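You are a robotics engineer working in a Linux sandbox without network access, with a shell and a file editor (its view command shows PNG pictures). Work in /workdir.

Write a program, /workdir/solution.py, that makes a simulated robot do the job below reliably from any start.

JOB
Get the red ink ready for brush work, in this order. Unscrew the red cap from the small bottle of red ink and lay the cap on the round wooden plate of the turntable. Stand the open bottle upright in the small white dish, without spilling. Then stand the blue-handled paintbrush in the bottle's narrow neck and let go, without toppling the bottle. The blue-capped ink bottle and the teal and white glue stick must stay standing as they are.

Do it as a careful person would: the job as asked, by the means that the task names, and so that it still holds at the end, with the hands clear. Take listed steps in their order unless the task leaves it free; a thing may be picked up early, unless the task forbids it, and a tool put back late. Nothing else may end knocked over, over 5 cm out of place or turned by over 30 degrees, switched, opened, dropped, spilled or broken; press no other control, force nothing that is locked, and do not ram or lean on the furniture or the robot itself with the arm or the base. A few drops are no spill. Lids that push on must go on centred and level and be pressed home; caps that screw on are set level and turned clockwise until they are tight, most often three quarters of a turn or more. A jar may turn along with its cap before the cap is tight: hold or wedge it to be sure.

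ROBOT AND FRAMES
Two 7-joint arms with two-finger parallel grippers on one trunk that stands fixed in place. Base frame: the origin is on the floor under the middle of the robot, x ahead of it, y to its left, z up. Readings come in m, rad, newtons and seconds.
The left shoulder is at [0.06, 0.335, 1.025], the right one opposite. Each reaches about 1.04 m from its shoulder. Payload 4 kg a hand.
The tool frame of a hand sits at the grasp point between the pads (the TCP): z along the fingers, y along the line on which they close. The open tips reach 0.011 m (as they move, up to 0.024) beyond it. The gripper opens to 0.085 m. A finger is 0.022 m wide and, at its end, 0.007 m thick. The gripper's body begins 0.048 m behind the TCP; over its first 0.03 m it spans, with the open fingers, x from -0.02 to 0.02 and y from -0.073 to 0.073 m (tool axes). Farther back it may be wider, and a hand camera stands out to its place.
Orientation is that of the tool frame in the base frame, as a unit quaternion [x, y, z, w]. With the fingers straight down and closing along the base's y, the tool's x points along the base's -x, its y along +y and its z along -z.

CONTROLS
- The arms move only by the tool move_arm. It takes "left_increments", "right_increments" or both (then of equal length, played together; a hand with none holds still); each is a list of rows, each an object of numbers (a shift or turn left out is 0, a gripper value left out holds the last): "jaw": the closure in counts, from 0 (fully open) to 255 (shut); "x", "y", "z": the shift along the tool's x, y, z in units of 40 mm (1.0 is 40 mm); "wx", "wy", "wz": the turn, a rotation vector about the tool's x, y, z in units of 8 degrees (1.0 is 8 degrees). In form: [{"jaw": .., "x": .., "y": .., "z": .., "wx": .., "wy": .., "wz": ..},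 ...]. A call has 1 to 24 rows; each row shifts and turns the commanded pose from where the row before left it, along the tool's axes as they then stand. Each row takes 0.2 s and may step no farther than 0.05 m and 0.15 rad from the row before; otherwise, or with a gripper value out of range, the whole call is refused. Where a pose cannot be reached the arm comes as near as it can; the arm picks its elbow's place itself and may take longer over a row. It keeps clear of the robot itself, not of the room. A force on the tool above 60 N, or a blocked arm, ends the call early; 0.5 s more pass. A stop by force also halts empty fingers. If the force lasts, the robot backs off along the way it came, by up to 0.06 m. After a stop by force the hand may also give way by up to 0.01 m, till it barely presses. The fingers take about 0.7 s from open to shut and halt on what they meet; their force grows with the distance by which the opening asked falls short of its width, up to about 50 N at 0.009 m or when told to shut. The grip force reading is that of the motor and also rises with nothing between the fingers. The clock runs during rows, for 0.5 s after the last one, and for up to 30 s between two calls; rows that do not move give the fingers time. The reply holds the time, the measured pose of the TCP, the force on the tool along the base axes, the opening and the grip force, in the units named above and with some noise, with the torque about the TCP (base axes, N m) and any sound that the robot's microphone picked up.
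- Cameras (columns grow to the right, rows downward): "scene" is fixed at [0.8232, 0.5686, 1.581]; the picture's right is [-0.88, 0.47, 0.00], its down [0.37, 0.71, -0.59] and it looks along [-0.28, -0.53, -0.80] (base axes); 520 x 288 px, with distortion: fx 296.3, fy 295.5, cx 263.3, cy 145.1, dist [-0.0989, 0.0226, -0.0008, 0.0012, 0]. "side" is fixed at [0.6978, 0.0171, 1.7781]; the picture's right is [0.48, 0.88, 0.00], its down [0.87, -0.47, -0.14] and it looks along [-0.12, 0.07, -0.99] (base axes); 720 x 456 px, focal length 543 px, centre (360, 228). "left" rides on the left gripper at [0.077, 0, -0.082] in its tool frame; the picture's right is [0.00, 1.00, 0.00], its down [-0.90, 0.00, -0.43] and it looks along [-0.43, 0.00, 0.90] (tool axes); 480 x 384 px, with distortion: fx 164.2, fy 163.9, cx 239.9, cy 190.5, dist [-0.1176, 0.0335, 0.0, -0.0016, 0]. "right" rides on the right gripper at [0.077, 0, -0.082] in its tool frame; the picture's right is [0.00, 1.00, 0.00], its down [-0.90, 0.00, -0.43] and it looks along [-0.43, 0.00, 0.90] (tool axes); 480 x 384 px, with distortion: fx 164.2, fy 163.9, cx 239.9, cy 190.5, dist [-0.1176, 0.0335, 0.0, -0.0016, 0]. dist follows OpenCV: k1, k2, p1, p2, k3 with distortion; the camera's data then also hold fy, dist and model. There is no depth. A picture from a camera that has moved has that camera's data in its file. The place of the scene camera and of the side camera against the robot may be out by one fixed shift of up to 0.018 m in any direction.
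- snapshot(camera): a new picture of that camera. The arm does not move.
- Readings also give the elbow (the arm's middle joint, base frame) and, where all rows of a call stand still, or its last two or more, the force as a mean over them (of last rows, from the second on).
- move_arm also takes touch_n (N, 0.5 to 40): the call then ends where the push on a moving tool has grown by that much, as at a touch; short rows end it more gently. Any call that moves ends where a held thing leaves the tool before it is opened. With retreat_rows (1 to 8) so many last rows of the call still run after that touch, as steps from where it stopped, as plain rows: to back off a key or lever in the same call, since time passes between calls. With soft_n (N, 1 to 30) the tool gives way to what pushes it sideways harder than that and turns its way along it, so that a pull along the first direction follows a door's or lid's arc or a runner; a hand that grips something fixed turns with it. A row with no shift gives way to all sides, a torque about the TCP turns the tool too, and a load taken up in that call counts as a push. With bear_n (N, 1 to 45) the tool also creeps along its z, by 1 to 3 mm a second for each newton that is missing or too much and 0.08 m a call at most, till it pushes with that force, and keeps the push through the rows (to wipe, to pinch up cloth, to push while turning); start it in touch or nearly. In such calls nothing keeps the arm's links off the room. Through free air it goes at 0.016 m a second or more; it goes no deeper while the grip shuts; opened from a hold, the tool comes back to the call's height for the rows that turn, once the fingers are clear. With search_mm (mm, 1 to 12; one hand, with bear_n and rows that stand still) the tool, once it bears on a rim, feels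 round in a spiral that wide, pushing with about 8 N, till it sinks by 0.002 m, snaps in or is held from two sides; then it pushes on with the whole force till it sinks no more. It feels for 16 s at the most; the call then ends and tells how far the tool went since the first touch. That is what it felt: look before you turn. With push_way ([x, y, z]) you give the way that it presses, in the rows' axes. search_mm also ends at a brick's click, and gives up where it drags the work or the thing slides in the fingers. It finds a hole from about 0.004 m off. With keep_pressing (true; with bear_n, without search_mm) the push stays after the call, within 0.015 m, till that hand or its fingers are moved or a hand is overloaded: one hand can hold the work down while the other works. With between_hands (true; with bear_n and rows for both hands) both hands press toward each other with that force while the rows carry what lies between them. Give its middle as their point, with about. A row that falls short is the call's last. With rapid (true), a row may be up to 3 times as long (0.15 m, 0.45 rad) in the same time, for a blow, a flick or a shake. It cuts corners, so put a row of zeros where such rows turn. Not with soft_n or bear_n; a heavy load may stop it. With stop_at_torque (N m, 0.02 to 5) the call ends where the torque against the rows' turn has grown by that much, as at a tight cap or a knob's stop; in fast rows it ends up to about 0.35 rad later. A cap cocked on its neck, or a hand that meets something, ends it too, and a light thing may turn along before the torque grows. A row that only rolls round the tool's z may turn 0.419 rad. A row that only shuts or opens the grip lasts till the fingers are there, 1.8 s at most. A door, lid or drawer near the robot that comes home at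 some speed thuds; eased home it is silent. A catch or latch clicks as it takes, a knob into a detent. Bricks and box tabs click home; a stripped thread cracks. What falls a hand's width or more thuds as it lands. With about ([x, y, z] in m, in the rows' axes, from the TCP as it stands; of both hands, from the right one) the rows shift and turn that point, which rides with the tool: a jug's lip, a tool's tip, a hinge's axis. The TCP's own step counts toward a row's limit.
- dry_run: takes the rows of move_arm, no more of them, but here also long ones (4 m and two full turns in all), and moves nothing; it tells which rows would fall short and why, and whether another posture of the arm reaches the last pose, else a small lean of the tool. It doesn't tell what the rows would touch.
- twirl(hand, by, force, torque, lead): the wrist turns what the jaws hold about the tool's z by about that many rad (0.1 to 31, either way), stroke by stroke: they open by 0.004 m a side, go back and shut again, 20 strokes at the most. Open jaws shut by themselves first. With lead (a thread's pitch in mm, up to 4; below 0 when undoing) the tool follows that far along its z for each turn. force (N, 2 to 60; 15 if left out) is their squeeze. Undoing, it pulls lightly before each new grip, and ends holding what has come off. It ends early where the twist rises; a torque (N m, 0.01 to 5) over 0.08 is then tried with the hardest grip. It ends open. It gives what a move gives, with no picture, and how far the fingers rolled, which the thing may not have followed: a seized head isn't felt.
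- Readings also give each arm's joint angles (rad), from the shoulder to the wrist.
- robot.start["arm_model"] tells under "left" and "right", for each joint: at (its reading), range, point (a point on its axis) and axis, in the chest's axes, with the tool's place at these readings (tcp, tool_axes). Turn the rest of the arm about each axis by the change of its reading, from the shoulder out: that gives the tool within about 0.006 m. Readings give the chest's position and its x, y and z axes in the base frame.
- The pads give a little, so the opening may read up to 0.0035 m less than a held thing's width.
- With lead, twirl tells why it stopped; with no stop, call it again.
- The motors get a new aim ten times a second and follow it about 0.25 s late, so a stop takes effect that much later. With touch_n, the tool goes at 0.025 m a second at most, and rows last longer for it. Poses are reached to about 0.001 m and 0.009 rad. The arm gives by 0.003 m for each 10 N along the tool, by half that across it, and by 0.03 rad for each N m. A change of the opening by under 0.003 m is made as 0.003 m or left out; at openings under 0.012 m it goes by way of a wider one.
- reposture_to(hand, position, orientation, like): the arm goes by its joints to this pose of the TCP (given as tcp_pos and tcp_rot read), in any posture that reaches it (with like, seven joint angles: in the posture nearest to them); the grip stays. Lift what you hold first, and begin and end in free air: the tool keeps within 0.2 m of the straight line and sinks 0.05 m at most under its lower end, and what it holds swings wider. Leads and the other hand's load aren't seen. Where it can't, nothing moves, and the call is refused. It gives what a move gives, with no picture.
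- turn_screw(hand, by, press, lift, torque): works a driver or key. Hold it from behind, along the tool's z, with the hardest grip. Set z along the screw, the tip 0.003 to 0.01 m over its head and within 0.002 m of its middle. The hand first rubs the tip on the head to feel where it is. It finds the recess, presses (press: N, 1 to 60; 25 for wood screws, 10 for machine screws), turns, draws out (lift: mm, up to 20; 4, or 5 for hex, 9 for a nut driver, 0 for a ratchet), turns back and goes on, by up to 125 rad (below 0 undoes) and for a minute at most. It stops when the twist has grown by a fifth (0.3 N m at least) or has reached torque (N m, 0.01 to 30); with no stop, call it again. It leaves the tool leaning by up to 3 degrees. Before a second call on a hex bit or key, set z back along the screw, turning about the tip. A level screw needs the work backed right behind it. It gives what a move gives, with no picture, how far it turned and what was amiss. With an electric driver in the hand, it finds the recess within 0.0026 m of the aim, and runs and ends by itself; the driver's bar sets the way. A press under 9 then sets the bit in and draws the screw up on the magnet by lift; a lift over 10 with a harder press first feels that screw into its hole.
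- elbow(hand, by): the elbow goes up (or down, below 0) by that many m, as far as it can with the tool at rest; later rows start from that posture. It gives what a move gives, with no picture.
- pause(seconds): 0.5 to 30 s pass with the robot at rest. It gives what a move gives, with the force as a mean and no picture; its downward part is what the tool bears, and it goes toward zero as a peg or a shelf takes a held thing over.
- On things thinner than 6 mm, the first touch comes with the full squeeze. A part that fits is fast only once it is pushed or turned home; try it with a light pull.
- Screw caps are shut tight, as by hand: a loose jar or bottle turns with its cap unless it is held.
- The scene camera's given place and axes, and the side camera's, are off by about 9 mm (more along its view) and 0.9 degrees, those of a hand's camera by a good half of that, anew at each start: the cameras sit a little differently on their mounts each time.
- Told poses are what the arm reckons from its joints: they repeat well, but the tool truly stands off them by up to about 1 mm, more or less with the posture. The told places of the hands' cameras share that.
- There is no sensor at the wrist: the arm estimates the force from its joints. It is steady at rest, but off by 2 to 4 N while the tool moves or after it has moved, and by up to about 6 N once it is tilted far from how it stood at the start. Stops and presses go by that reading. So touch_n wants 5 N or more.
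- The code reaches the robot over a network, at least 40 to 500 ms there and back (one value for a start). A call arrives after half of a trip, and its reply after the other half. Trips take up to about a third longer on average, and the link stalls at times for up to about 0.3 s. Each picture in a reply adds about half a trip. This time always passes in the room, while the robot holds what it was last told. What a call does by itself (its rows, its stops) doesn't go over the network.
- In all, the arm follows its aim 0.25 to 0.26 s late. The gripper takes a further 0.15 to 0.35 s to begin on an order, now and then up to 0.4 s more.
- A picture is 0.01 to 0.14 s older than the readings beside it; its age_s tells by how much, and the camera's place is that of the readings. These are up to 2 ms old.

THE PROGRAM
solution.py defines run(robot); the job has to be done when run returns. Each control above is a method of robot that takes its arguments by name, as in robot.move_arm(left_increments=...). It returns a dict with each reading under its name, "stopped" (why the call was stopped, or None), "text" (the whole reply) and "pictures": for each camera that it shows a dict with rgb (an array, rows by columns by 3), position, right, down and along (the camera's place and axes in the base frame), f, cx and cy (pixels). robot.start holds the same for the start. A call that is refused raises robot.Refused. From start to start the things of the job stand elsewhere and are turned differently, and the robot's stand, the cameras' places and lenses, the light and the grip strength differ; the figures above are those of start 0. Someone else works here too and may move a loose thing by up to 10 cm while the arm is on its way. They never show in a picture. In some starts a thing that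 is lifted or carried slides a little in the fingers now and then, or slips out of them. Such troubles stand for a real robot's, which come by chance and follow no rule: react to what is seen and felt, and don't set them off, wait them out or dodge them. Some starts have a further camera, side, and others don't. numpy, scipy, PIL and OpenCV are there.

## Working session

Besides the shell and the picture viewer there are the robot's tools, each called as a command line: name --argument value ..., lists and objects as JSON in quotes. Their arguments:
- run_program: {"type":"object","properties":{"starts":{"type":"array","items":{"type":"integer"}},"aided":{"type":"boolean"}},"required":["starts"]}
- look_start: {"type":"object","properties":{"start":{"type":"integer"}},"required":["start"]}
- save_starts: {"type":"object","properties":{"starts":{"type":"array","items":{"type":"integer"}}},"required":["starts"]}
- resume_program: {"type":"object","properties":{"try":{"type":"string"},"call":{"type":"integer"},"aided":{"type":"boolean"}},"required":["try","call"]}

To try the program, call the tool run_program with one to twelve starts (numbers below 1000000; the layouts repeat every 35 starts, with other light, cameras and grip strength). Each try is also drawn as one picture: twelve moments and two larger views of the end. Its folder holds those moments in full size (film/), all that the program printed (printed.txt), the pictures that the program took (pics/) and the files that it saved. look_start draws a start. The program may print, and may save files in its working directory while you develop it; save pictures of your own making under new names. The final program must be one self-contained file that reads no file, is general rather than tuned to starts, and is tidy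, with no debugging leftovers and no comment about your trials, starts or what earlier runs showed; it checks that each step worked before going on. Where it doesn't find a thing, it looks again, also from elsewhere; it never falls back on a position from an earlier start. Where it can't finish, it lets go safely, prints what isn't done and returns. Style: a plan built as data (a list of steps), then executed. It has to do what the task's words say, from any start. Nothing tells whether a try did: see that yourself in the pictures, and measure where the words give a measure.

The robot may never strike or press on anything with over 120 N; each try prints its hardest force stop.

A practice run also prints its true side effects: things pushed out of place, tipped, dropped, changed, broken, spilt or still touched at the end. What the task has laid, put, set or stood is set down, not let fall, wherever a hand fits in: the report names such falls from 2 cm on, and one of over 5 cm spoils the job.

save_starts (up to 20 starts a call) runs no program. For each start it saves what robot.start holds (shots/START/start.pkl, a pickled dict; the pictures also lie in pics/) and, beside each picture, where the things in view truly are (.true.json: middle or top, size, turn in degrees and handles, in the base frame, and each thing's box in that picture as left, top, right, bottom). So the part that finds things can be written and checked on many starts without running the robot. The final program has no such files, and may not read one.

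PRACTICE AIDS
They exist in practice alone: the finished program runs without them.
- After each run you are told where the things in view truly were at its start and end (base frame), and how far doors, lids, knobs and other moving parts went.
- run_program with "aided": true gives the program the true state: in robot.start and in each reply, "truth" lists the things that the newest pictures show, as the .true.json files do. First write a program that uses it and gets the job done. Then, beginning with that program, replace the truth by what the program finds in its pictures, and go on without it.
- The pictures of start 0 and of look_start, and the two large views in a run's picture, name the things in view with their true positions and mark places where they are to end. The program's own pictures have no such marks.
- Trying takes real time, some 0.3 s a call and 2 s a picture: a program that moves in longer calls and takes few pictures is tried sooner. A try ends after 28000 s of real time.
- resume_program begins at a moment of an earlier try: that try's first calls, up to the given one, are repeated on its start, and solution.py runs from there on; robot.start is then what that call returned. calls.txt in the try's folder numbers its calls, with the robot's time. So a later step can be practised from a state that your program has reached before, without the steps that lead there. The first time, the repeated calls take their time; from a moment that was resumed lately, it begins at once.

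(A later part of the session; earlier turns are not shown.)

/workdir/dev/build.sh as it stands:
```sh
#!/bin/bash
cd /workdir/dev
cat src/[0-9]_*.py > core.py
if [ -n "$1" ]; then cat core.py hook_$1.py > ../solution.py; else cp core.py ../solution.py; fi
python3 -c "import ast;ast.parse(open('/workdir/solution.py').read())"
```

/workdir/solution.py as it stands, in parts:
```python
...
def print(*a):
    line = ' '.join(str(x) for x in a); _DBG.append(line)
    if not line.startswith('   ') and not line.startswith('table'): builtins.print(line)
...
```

run_program --starts '[137,138,167]' --aided true

```text
start 137: the program ran to its end; ended at 325 s after 241 calls; force stops 0; side effects: none; picture: runs/048_start137/film.png
truly, at the start (base frame, m): ink bottle middle [0.67, -0.1, 0.778], turned -90.0 degrees; turntable top [0.6, 0.28, 0.795], turned -90.0 degrees; mixing dish middle [0.589, 0.006, 0.765], turned -81.0 degrees; ink brush middle [0.62, -0.31, 0.755], turned -90.0 degrees; ink bottle middle [0.71, -0.21, 0.778], turned -90.0 degrees; glue stick middle [0.597, 0.151, 0.798], turned -155.0 degrees; ink bottle cap middle [0.71, -0.21, 0.803], turned -90.0 degrees; ink bottle cap middle [0.67, -0.1, 0.803], turned -90.0 degrees; turntable plate middle [0.6, 0.28, 0.788], turned to -0.0 degrees (shut 0.0, open 360.0); model turntable middle [0.6, 0.28, 0.765], turned -90.0 degrees
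truly, at the end (base frame, m): ink bottle middle [0.594, 0.002, 0.785], turned -83.0 degrees; turntable top [0.6, 0.28, 0.795], turned -90.0 degrees; mixing dish middle [0.589, 0.006, 0.765], turned -81.0 degrees; ink brush middle [0.609, 0.013, 0.849], turned -172.0 degrees; ink bottle middle [0.71, -0.21, 0.778], turned -90.0 degrees; glue stick middle [0.597, 0.151, 0.798], turned -155.0 degrees; ink bottle cap middle [0.602, 0.284, 0.801], turned -109.0 degrees; turntable plate middle [0.6, 0.28, 0.788], turned to -0.1 degrees (shut 0.0, open 360.0); ink bottle cap middle [0.71, -0.21, 0.803], turned -90.0 degrees
truly, parts that move: turntable plate turns from 0 (shut) to 360 (open) degrees: -0 at the start, -0.1 to -0 on the way, -0.1 at the end
While trying to stand the red ink where both hands reach it: the closed bottle slipped out of the left hand.
INJECT sag 0.0211 0.0249
While trying to stand the open bottle in the dish: the open bottle slid in the fingers.
The job is done.

start 138: the program ran to its end; ended at 303 s after 222 calls; force stops 0; side effects: none; picture: runs/048_start138/film.png
truly, at the start (base frame, m): ink bottle middle [0.67, -0.1, 0.778], turned -90.0 degrees; turntable top [0.6, 0.28, 0.795], turned -90.0 degrees; mixing dish middle [0.58, 0.022, 0.765], turned 25.0 degrees; ink brush middle [0.62, -0.31, 0.755], turned -90.0 degrees; ink bottle middle [0.71, -0.21, 0.778], turned -90.0 degrees; glue stick middle [0.599, 0.135, 0.798], turned 137.0 degrees; turntable plate middle [0.6, 0.28, 0.788], turned to -0.0 degrees (shut 0.0, open 360.0); model turntable middle [0.6, 0.28, 0.765], turned -90.0 degrees; ink bottle cap middle [0.71, -0.21, 0.803], turned -90.0 degrees; ink bottle cap middle [0.67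, -0.1, 0.803], turned -90.0 degrees
truly, at the end (base frame, m): ink bottle middle [0.584, 0.019, 0.785], turned -104.0 degrees; turntable top [0.6, 0.28, 0.795], turned -90.0 degrees; mixing dish middle [0.58, 0.022, 0.765], turned 25.0 degrees; ink brush middle [0.6, 0.028, 0.849], turned -176.0 degrees; ink bottle middle [0.71, -0.21, 0.778], turned -90.0 degrees; glue stick middle [0.599, 0.135, 0.798], turned 137.0 degrees; ink bottle cap middle [0.601, 0.282, 0.801], turned -49.0 degrees; turntable plate middle [0.6, 0.28, 0.788], turned to -0.0 degrees (shut 0.0, open 360.0); model turntable middle [0.6, 0.28, 0.765], turned -90.0 degrees; ink bottle cap middle [0.71, -0.21, 0.803], turned -90.0 degrees
truly, parts that move: turntable plate turns from 0 (shut) to 360 (open) degrees: -0 at the start, -0 to -0 on the way, -0 at the end
INJECT sag 0.0191 0.0249
While trying to stand the open bottle in the dish: the open bottle slid in the fingers.
The job is done.

start 167: the program ran to its end; ended at 359 s after 219 calls; force stops 0; side effects: none; picture: runs/048_start167/film.png
truly, at the start (base frame, m): ink bottle middle [0.77, 0.0, 0.778], turned -90.0 degrees; turntable top [0.7, 0.38, 0.795], turned -90.0 degrees; mixing dish middle [0.641, 0.134, 0.765], turned 149.0 degrees; ink brush middle [0.72, -0.21, 0.755], turned -90.0 degrees; ink bottle middle [0.81, -0.11, 0.778], turned -90.0 degrees; glue stick middle [0.765, 0.152, 0.798], turned 118.0 degrees; turntable plate middle [0.7, 0.38, 0.788], turned to -0.0 degrees (shut 0.0, open 360.0); ink bottle cap middle [0.81, -0.11, 0.803], turned -90.0 degrees; ink bottle cap middle [0.77, 0.0, 0.803], turned -90.0 degrees; model turntable middle [0.7, 0.38, 0.765],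 turned -90.0 degrees
truly, at the end (base frame, m): ink bottle middle [0.645, 0.13, 0.785], turned -96.0 degrees; turntable top [0.7, 0.38, 0.795], turned -91.0 degrees; mixing dish middle [0.641, 0.134, 0.765], turned 149.0 degrees; ink brush middle [0.662, 0.138, 0.849], turned -173.0 degrees; ink bottle middle [0.81, -0.11, 0.778], turned -90.0 degrees; glue stick middle [0.765, 0.152, 0.798], turned 118.0 degrees; ink bottle cap middle [0.701, 0.381, 0.801], turned -28.0 degrees; turntable plate middle [0.7, 0.38, 0.788], turned to -1.3 degrees (shut 0.0, open 360.0)
truly, parts that move: turntable plate turns from 0 (shut) to 360 (open) degrees: -0 at the start, -1.3 to -0 on the way, -1.3 at the end
INJECT sag 0.0217 0.0249
While trying to stand the open bottle in the dish: the open bottle slid in the fingers.
The job is done.
```

```bash
cd /workdir/dev; ./build.sh; cd ..; cp solution.py dev/final_v3.py; md5sum solution.py; wc -l solution.py; grep -c -i -E "truth|debug|pickle|INJECT|imwrite" solution.py; python3 -c "print(2022 % 35, 3002 % 35)"
```

```text
7194b3b487c8d746591601d6aaa91190  solution.py
1655 solution.py
0
27 27
```

run_program --starts '[3000,3003,3002,3006,3009,3012,3015,3018,3021,3024,3027,3030]'

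```text
start 3000: the program ran to its end; ended at 325 s after 211 calls; force stops 0; side effects: none; picture: runs/049_start3000/film.png
truly, at the start (base frame, m): ink bottle middle [0.72, -0.1, 0.778], turned -90.0 degrees; turntable top [0.65, 0.28, 0.795], turned -90.0 degrees; mixing dish middle [0.748, 0.024, 0.765], turned -31.0 degrees; ink brush middle [0.67, -0.31, 0.755], turned -90.0 degrees; ink bottle middle [0.76, -0.21, 0.778], turned -90.0 degrees; glue stick middle [0.593, 0.094, 0.798], turned -50.0 degrees; turntable plate middle [0.65, 0.28, 0.788], turned to -0.0 degrees (shut 0.0, open 360.0); ink bottle cap middle [0.72, -0.1, 0.803], turned -90.0 degrees
truly, at the end (base frame, m): ink bottle middle [0.724, 0.093, 0.785], turned -87.0 degrees; turntable top [0.65, 0.28, 0.795], turned -90.0 degrees; mixing dish middle [0.723, 0.093, 0.765], turned -27.0 degrees; ink brush middle [0.74, 0.103, 0.849], turned -177.0 degrees; ink bottle middle [0.76, -0.21, 0.778], turned -90.0 degrees; glue stick middle [0.593, 0.094, 0.798], turned -50.0 degrees; ink bottle cap middle [0.65, 0.282, 0.801], turned -49.0 degrees; turntable plate middle [0.65, 0.28, 0.788], turned to 0.0 degrees (shut 0.0, open 360.0); ink bottle cap middle [0.76, -0.21, 0.803], turned -90.0 degrees
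truly, parts that move: turntable plate turns from 0 (shut) to 360 (open) degrees: -0 at the start, -0 to -0 on the way, 0 at the end
The job is done.

start 3003: the program ran to its end; ended at 403 s after 232 calls; force stops 0; side effects: none; picture: runs/049_start3003/film.png
truly, at the start (base frame, m): ink bottle middle [0.72, -0.05, 0.778], turned -90.0 degrees; turntable top [0.65, 0.33, 0.795], turned -90.0 degrees; mixing dish middle [0.667, 0.165, 0.765], turned 138.0 degrees; ink brush middle [0.67, -0.26, 0.755], turned -90.0 degrees; ink bottle middle [0.76, -0.16, 0.778], turned -90.0 degrees; glue stick middle [0.763, 0.436, 0.798], turned 9.0 degrees; turntable plate middle [0.65, 0.33, 0.788], turned to -0.0 degrees (shut 0.0, open 360.0); model turntable middle [0.65, 0.33, 0.765], turned -90.0 degrees; ink bottle cap middle [0.72, -0.05, 0.803], turned -90.0 degrees; ink bottle cap middle [0.76, -0.16, 0.803], turned -90.0 degrees
truly, at the end (base frame, m): ink bottle middle [0.667, 0.165, 0.785], turned -114.0 degrees; turntable top [0.65, 0.33, 0.795], turned -90.0 degrees; mixing dish middle [0.667, 0.165, 0.765], turned 138.0 degrees; ink brush middle [0.682, 0.176, 0.849], turned -172.0 degrees; ink bottle middle [0.76, -0.16, 0.778], turned -90.0 degrees; glue stick middle [0.763, 0.436, 0.798], turned 9.0 degrees; ink bottle cap middle [0.65, 0.332, 0.801], turned -31.0 degrees; turntable plate middle [0.65, 0.33, 0.788], turned to -0.0 degrees (shut 0.0, open 360.0); ink bottle cap middle [0.76, -0.16, 0.803], turned -90.0 degrees
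truly, parts that move: turntable plate turns from 0 (shut) to 360 (open) degrees: -0 at the start, -0 to -0 on the way, -0 at the end
While trying to unscrew the red cap: the bottle slid in the fingers.
The job is done.

start 3002: the program ran to its end; ended at 320 s after 207 calls; force stops 0; side effects: none; picture: runs/049_start3002/film.png
truly, at the start (base frame, m): ink bottle middle [0.77, 0.0, 0.778], turned -90.0 degrees; turntable top [0.7, 0.38, 0.795], turned -90.0 degrees; mixing dish middle [0.641, 0.134, 0.765], turned 149.0 degrees; ink brush middle [0.72, -0.21, 0.755], turned -90.0 degrees; ink bottle middle [0.81, -0.11, 0.778], turned -90.0 degrees; glue stick middle [0.765, 0.152, 0.798], turned 118.0 degrees; turntable plate middle [0.7, 0.38, 0.788], turned to -0.0 degrees (shut 0.0, open 360.0); ink bottle cap middle [0.81, -0.11, 0.803], turned -90.0 degrees; model turntable middle [0.7, 0.38, 0.765], turned -90.0 degrees; ink bottle cap middle [0.77, 0.0, 0.803], turned -90.0 degrees
truly, at the end (base frame, m): ink bottle middle [0.642, 0.133, 0.785], turned -94.0 degrees; turntable top [0.7, 0.38, 0.795], turned -90.0 degrees; mixing dish middle [0.641, 0.134, 0.765], turned 149.0 degrees; ink brush middle [0.659, 0.14, 0.849], turned -172.0 degrees; ink bottle middle [0.81, -0.11, 0.778], turned -90.0 degrees; glue stick middle [0.765, 0.152, 0.798], turned 118.0 degrees; ink bottle cap middle [0.702, 0.381, 0.801], turned -86.0 degrees; turntable plate middle [0.7, 0.38, 0.788], turned to -0.4 degrees (shut 0.0, open 360.0)
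truly, parts that move: turntable plate turns from 0 (shut) to 360 (open) degrees: -0 at the start, -0.4 to -0 on the way, -0.4 at the end
The job is done.

start 3006: the program ran to its end; ended at 322 s after 224 calls; force stops 0; side effects: none; picture: runs/049_start3006/film.png
truly, at the start (base frame, m): ink bottle middle [0.72, -0.1, 0.778], turned -90.0 degrees; turntable top [0.65, 0.28, 0.795], turned -90.0 degrees; mixing dish middle [0.605, 0.054, 0.765], turned 62.0 degrees; ink brush middle [0.67, -0.31, 0.755], turned -90.0 degrees; ink bottle middle [0.76, -0.21, 0.778], turned -90.0 degrees; glue stick middle [0.738, 0.395, 0.798], turned -35.0 degrees; ink bottle cap middle [0.76, -0.21, 0.803], turned -90.0 degrees; ink bottle cap middle [0.72, -0.1, 0.803], turned -90.0 degrees; turntable plate middle [0.65, 0.28, 0.788], turned to -0.0 degrees (shut 0.0, open 360.0); model turntable middle [0.65, 0.28, 0.765], turned -90.0 degrees
truly, at the end (base frame, m): ink bottle middle [0.606, 0.053, 0.785], turned -90.0 degrees; turntable top [0.65, 0.28, 0.795], turned -90.0 degrees; mixing dish middle [0.605, 0.054, 0.765], turned 62.0 degrees; ink brush middle [0.623, 0.061, 0.849], turned -47.0 degrees; ink bottle middle [0.76, -0.21, 0.778], turned -90.0 degrees; glue stick middle [0.738, 0.395, 0.798], turned -35.0 degrees; ink bottle cap middle [0.652, 0.279, 0.801], turned -107.0 degrees; turntable plate middle [0.65, 0.28, 0.788], turned to -0.1 degrees (shut 0.0, open 360.0); ink bottle cap middle [0.76, -0.21, 0.803], turned -90.0 degrees
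truly, parts that move: turntable plate turns from 0 (shut) to 360 (open) degrees: -0 at the start, -0.1 to -0 on the way, -0.1 at the end
While trying to stand the brush in the bottle's neck: the brush slipped out of the right hand.
The job is done.

start 3009: the program ran to its end; ended at 293 s after 213 calls; force stops 0; side effects: none; picture: runs/049_start3009/film.png
truly, at the start (base frame, m): ink bottle middle [0.72, -0.05, 0.778], turned -90.0 degrees; turntable top [0.65, 0.33, 0.795], turned -90.0 degrees; mixing dish middle [0.747, 0.161, 0.765], turned 100.0 degrees; ink brush middle [0.67, -0.26, 0.755], turned -90.0 degrees; ink bottle middle [0.76, -0.16, 0.778], turned -90.0 degrees; glue stick middle [0.627, 0.172, 0.798], turned -87.0 degrees; turntable plate middle [0.65, 0.33, 0.788], turned to -0.0 degrees (shut 0.0, open 360.0); model turntable middle [0.65, 0.33, 0.765], turned -90.0 degrees; ink bottle cap middle [0.72, -0.05, 0.803], turned -90.0 degrees; ink bottle cap middle [0.76, -0.16, 0.803], turned -90.0 degrees
truly, at the end (base frame, m): ink bottle middle [0.747, 0.159, 0.785], turned -89.0 degrees; turntable top [0.65, 0.33, 0.795], turned -90.0 degrees; mixing dish middle [0.747, 0.161, 0.765], turned 99.0 degrees; ink brush middle [0.764, 0.168, 0.849], turned -178.0 degrees; ink bottle middle [0.76, -0.16, 0.778], turned -90.0 degrees; glue stick middle [0.627, 0.172, 0.798], turned -87.0 degrees; ink bottle cap middle [0.649, 0.336, 0.801], turned -32.0 degrees; turntable plate middle [0.65, 0.33, 0.788], turned to 0.0 degrees (shut 0.0, open 360.0); ink bottle cap middle [0.76, -0.16, 0.803], turned -90.0 degrees
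truly, parts that move: turntable plate turns from 0 (shut) to 360 (open) degrees: -0 at the start, -0 to -0 on the way, 0 at the end
The job is done.

start 3012: the program ran to its end; ended at 322 s after 213 calls; force stops 0; side effects: none; picture: runs/049_start3012/film.png
truly, at the start (base frame, m): ink bottle middle [0.72, -0.05, 0.778], turned -90.0 degrees; turntable top [0.65, 0.33, 0.795], turned -90.0 degrees; mixing dish middle [0.609, 0.096, 0.765], turned -23.0 degrees; ink brush middle [0.67, -0.26, 0.755], turned -90.0 degrees; ink bottle middle [0.76, -0.16, 0.778], turned -90.0 degrees; glue stick middle [0.741, 0.182, 0.798], turned -121.0 degrees; turntable plate middle [0.65, 0.33, 0.788], turned to -0.0 degrees (shut 0.0, open 360.0); ink bottle cap middle [0.72, -0.05, 0.803], turned -90.0 degrees
truly, at the end (base frame, m): ink bottle middle [0.609, 0.096, 0.785], turned -93.0 degrees; turntable top [0.65, 0.33, 0.795], turned -90.0 degrees; mixing dish middle [0.609, 0.096, 0.765], turned -23.0 degrees; ink brush middle [0.625, 0.105, 0.849], turned -176.0 degrees; ink bottle middle [0.76, -0.16, 0.778], turned -90.0 degrees; glue stick middle [0.741, 0.182, 0.798], turned -121.0 degrees; ink bottle cap middle [0.651, 0.33, 0.801], turned -32.0 degrees; turntable plate middle [0.65, 0.33, 0.788], turned to -0.0 degrees (shut 0.0, open 360.0); ink bottle cap middle [0.76, -0.16, 0.803], turned -90.0 degrees
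truly, parts that move: turntable plate turns from 0 (shut) to 360 (open) degrees: -0 at the start, -0 to -0 on the way, -0 at the end
The job is done.

start 3015: the program ran to its end; ended at 379 s after 211 calls; force stops 0; side effects: none; picture: runs/049_start3015/film.png
truly, at the start (base frame, m): ink bottle middle [0.77, -0.05, 0.778], turned -90.0 degrees; turntable top [0.7, 0.33, 0.795], turned -90.0 degrees; mixing dish middle [0.784, 0.047, 0.765], turned 98.0 degrees; ink brush middle [0.72, -0.26, 0.755], turned -90.0 degrees; ink bottle middle [0.81, -0.16, 0.778], turned -90.0 degrees; glue stick middle [0.67, 0.059, 0.798], turned 176.0 degrees; turntable plate middle [0.7, 0.33, 0.788], turned to -0.0 degrees (shut 0.0, open 360.0); model turntable middle [0.7, 0.33, 0.765], turned -90.0 degrees; ink bottle cap middle [0.77, -0.05, 0.803], turned -90.0 degrees
truly, at the end (base frame, m): ink bottle middle [0.785, 0.047, 0.785], turned -64.0 degrees; turntable top [0.7, 0.33, 0.795], turned -90.0 degrees; mixing dish middle [0.784, 0.047, 0.765], turned 98.0 degrees; ink brush middle [0.801, 0.057, 0.849], turned -178.0 degrees; ink bottle middle [0.81, -0.16, 0.778], turned -90.0 degrees; glue stick middle [0.67, 0.059, 0.798], turned 176.0 degrees; ink bottle cap middle [0.701, 0.335, 0.801], turned -13.0 degrees; turntable plate middle [0.7, 0.33, 0.788], turned to -0.0 degrees (shut 0.0, open 360.0)
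truly, parts that move: turntable plate turns from 0 (shut) to 360 (open) degrees: -0 at the start, -0 to -0 on the way, -0 at the end
The job is done.

start 3018: the program ran to its end; ended at 304 s after 216 calls; force stops 0; side effects: none; picture: runs/049_start3018/film.png
truly, at the start (base frame, m): ink bottle middle [0.72, -0.1, 0.778], turned -90.0 degrees; turntable top [0.65, 0.28, 0.795], turned -90.0 degrees; mixing dish middle [0.656, 0.061, 0.765], turned -58.0 degrees; ink brush middle [0.67, -0.31, 0.755], turned -90.0 degrees; ink bottle middle [0.76, -0.21, 0.778], turned -90.0 degrees; glue stick middle [0.758, 0.078, 0.798], turned -97.0 degrees; turntable plate middle [0.65, 0.28, 0.788], turned to -0.0 degrees (shut 0.0, open 360.0); model turntable middle [0.65, 0.28, 0.765], turned -90.0 degrees; ink bottle cap middle [0.72, -0.1, 0.803], turned -90.0 degrees; ink bottle cap middle [0.76, -0.21, 0.803], turned -90.0 degrees
truly, at the end (base frame, m): ink bottle middle [0.657, 0.06, 0.785], turned -90.0 degrees; turntable top [0.65, 0.28, 0.795], turned -90.0 degrees; mixing dish middle [0.656, 0.061, 0.765], turned -58.0 degrees; ink brush middle [0.672, 0.07, 0.849], turned -171.0 degrees; ink bottle middle [0.76, -0.21, 0.778], turned -90.0 degrees; glue stick middle [0.758, 0.078, 0.798], turned -97.0 degrees; ink bottle cap middle [0.652, 0.283, 0.801], turned -46.0 degrees; turntable plate middle [0.65, 0.28, 0.788], turned to -0.0 degrees (shut 0.0, open 360.0); ink bottle cap middle [0.76, -0.21, 0.803], turned -90.0 degrees
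truly, parts that move: turntable plate turns from 0 (shut) to 360 (open) degrees: -0 at the start, -0 to -0 on the way, -0 at the end
The job is done.

start 3021: the program ran to its end; ended at 341 s after 226 calls; force stops 0; side effects: none; picture: runs/049_start3021/film.png
truly, at the start (base frame, m): ink bottle middle [0.67, -0.05, 0.778], turned -90.0 degrees; turntable top [0.6, 0.33, 0.795], turned -90.0 degrees; mixing dish middle [0.601, 0.036, 0.765], turned 80.0 degrees; ink brush middle [0.62, -0.26, 0.755], turned -90.0 degrees; ink bottle middle [0.71, -0.16, 0.778], turned -90.0 degrees; glue stick middle [0.502, 0.14, 0.798], turned -94.0 degrees; turntable plate middle [0.6, 0.33, 0.788], turned to -0.0 degrees (shut 0.0, open 360.0); model turntable middle [0.6, 0.33, 0.765], turned -90.0 degrees; ink bottle cap middle [0.67, -0.05, 0.803], turned -90.0 degrees; ink bottle cap middle [0.71, -0.16, 0.803], turned -90.0 degrees
truly, at the end (base frame, m): ink bottle middle [0.6, 0.035, 0.785], turned -100.0 degrees; turntable top [0.6, 0.33, 0.795], turned -90.0 degrees; mixing dish middle [0.601, 0.036, 0.765], turned 80.0 degrees; ink brush middle [0.616, 0.045, 0.849], turned -172.0 degrees; ink bottle middle [0.71, -0.16, 0.778], turned -90.0 degrees; glue stick middle [0.502, 0.14, 0.798], turned -94.0 degrees; ink bottle cap middle [0.599, 0.326, 0.801], turned -113.0 degrees; turntable plate middle [0.6, 0.33, 0.788], turned to -0.0 degrees (shut 0.0, open 360.0); ink bottle cap middle [0.71, -0.16, 0.803], turned -90.0 degrees
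truly, parts that move: turntable plate turns from 0 (shut) to 360 (open) degrees: -0 at the start, -0 to -0 on the way, -0 at the end
While trying to unscrew the red cap: the bottle slid in the fingers.
The job is done.

start 3024: the program ran to its end; ended at 327 s after 226 calls; force stops 0; side effects: none; picture: runs/049_start3024/film.png
truly, at the start (base frame, m): ink bottle middle [0.72, -0.1, 0.778], turned -90.0 degrees; turntable top [0.65, 0.28, 0.795], turned -90.0 degrees; mixing dish middle [0.595, 0.018, 0.765], turned 44.0 degrees; ink brush middle [0.67, -0.31, 0.755], turned -90.0 degrees; ink bottle middle [0.76, -0.21, 0.778], turned -90.0 degrees; glue stick middle [0.775, 0.191, 0.798], turned 164.0 degrees; turntable plate middle [0.65, 0.28, 0.788], turned to -0.0 degrees (shut 0.0, open 360.0); ink bottle cap middle [0.76, -0.21, 0.803], turned -90.0 degrees; ink bottle cap middle [0.72, -0.1, 0.803], turned -90.0 degrees; model turntable middle [0.65, 0.28, 0.765], turned -90.0 degrees
truly, at the end (base frame, m): ink bottle middle [0.596, 0.016, 0.785], turned -88.0 degrees; turntable top [0.65, 0.28, 0.795], turned -90.0 degrees; mixing dish middle [0.595, 0.018, 0.765], turned 44.0 degrees; ink brush middle [0.612, 0.026, 0.849], turned -171.0 degrees; ink bottle middle [0.76, -0.21, 0.778], turned -90.0 degrees; glue stick middle [0.775, 0.191, 0.798], turned 164.0 degrees; ink bottle cap middle [0.651, 0.281, 0.801], turned -51.0 degrees; turntable plate middle [0.65, 0.28, 0.788], turned to -0.4 degrees (shut 0.0, open 360.0); ink bottle cap middle [0.76, -0.21, 0.803], turned -90.0 degrees
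truly, parts that move: turntable plate turns from 0 (shut) to 360 (open) degrees: -0 at the start, -0.4 to -0 on the way, -0.4 at the end
The job is done.

start 3027: the program ran to its end; ended at 343 s after 219 calls; force stops 0; side effects: none; picture: runs/049_start3027/film.png
truly, at the start (base frame, m): ink bottle middle [0.72, -0.1, 0.778], turned -90.0 degrees; turntable top [0.65, 0.28, 0.795], turned -90.0 degrees; mixing dish middle [0.593, 0.095, 0.765], turned -113.0 degrees; ink brush middle [0.67, -0.31, 0.755], turned -90.0 degrees; ink bottle middle [0.76, -0.21, 0.778], turned -90.0 degrees; glue stick middle [0.761, 0.349, 0.798], turned -147.0 degrees; turntable plate middle [0.65, 0.28, 0.788], turned to -0.0 degrees (shut 0.0, open 360.0); model turntable middle [0.65, 0.28, 0.765], turned -90.0 degrees; ink bottle cap middle [0.76, -0.21, 0.803], turned -90.0 degrees; ink bottle cap middle [0.72, -0.1, 0.803], turned -90.0 degrees
truly, at the end (base frame, m): ink bottle middle [0.595, 0.094, 0.785], turned -87.0 degrees; turntable top [0.65, 0.28, 0.795], turned -90.0 degrees; mixing dish middle [0.593, 0.095, 0.765], turned -113.0 degrees; ink brush middle [0.611, 0.104, 0.849], turned -177.0 degrees; ink bottle middle [0.76, -0.21, 0.778], turned -90.0 degrees; glue stick middle [0.761, 0.349, 0.798], turned -147.0 degrees; ink bottle cap middle [0.651, 0.282, 0.801], turned -45.0 degrees; turntable plate middle [0.65, 0.28, 0.788], turned to 0.0 degrees (shut 0.0, open 360.0); ink bottle cap middle [0.76, -0.21, 0.803], turned -90.0 degrees
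truly, parts that move: turntable plate turns from 0 (shut) to 360 (open) degrees: -0 at the start, -0 to -0 on the way, 0 at the end
The job is done.

start 3030: the program ran to its end; ended at 340 s after 206 calls; force stops 0; side effects: none; picture: runs/049_start3030/film.png
truly, at the start (base frame, m): ink bottle middle [0.72, -0.1, 0.778], turned -90.0 degrees; turntable top [0.65, 0.28, 0.795], turned -90.0 degrees; mixing dish middle [0.773, -0.005, 0.765], turned -60.0 degrees; ink brush middle [0.67, -0.31, 0.755], turned -90.0 degrees; ink bottle middle [0.76, -0.21, 0.778], turned -90.0 degrees; glue stick middle [0.614, 0.044, 0.798], turned -57.0 degrees; turntable plate middle [0.65, 0.28, 0.788], turned to -0.0 degrees (shut 0.0, open 360.0); model turntable middle [0.65, 0.28, 0.765], turned -90.0 degrees; ink bottle cap middle [0.76, -0.21, 0.803], turned -90.0 degrees; ink bottle cap middle [0.72, -0.1, 0.803], turned -90.0 degrees
truly, at the end (base frame, m): ink bottle middle [0.775, -0.006, 0.785], turned -103.0 degrees; turntable top [0.65, 0.28, 0.795], turned -90.0 degrees; mixing dish middle [0.773, -0.005, 0.765], turned -60.0 degrees; ink brush middle [0.791, 0.003, 0.849], turned -172.0 degrees; ink bottle middle [0.76, -0.21, 0.778], turned -90.0 degrees; glue stick middle [0.614, 0.044, 0.798], turned -57.0 degrees; ink bottle cap middle [0.65, 0.28, 0.801], turned -117.0 degrees; turntable plate middle [0.65, 0.28, 0.788], turned to 0.1 degrees (shut 0.0, open 360.0); ink bottle cap middle [0.76, -0.21, 0.803], turned -90.0 degrees
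truly, parts that move: turntable plate turns from 0 (shut) to 360 (open) degrees: -0 at the start, -0 to 0.1 on the way, 0.1 at the end
The job is done.
```

View /workdir/runs/049_start3006/film.png

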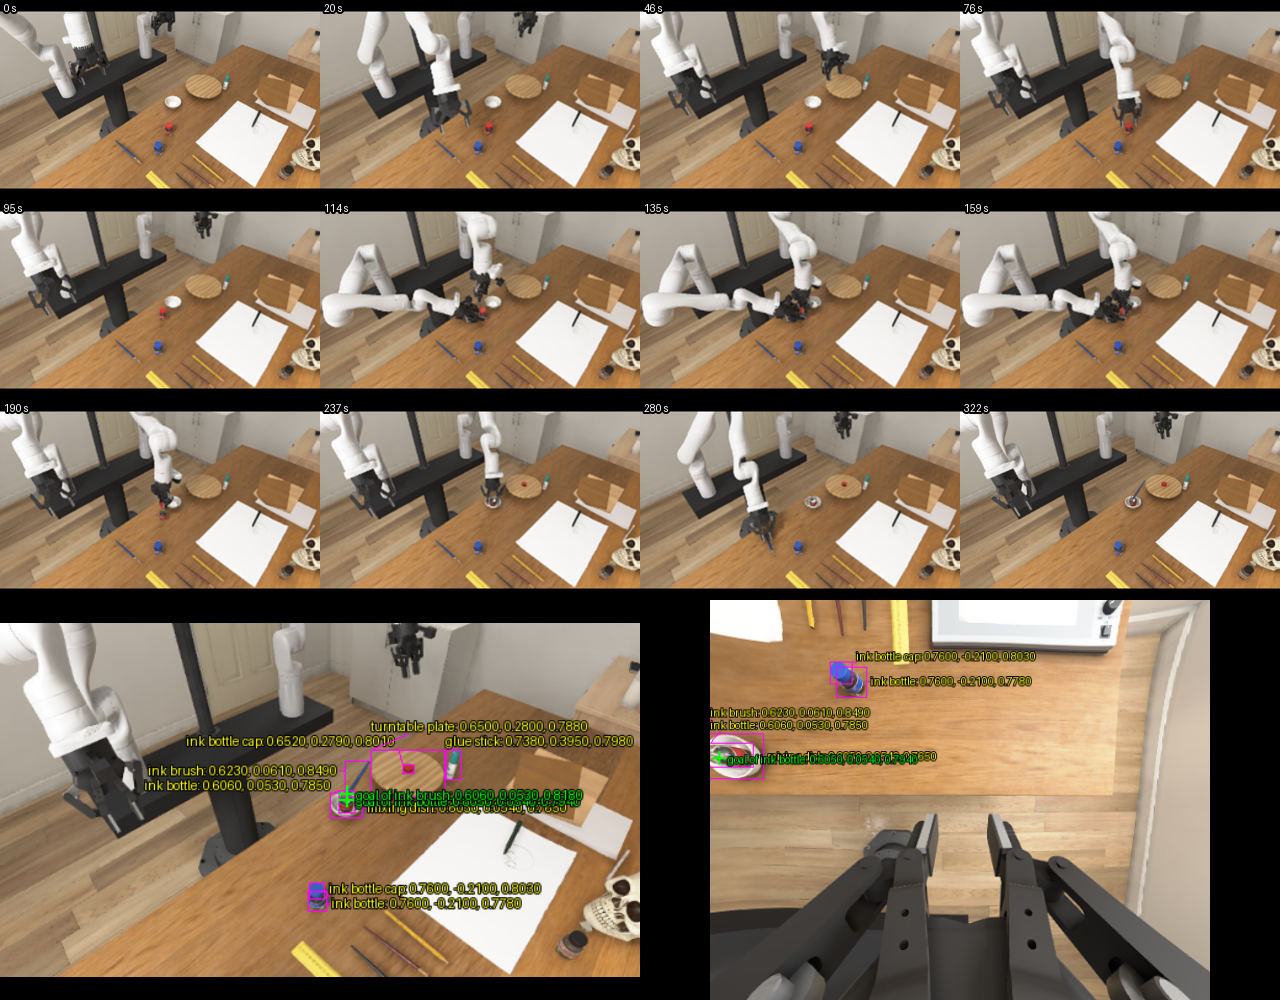

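```bash
cd /workdir; md5sum solution.py runs/049_start3006/solution.py; grep -h "While\|Not done" runs/049_*/printed.txt | sort | uniq -c; grep -n -E "^(import|from) " solution.py | wc -l; grep -n -E "np\.load|np\.save|imread|[^._a-z]open\(" solution.py
```

```text
7194b3b487c8d746591601d6aaa91190  solution.py
7194b3b487c8d746591601d6aaa91190  runs/049_start3006/solution.py
      1 While trying to stand the brush in the bottle's neck: the brush slipped out of the right hand.
      2 While trying to unscrew the red cap: the bottle slid in the fingers.
9
665:    def open(self, opening):
```

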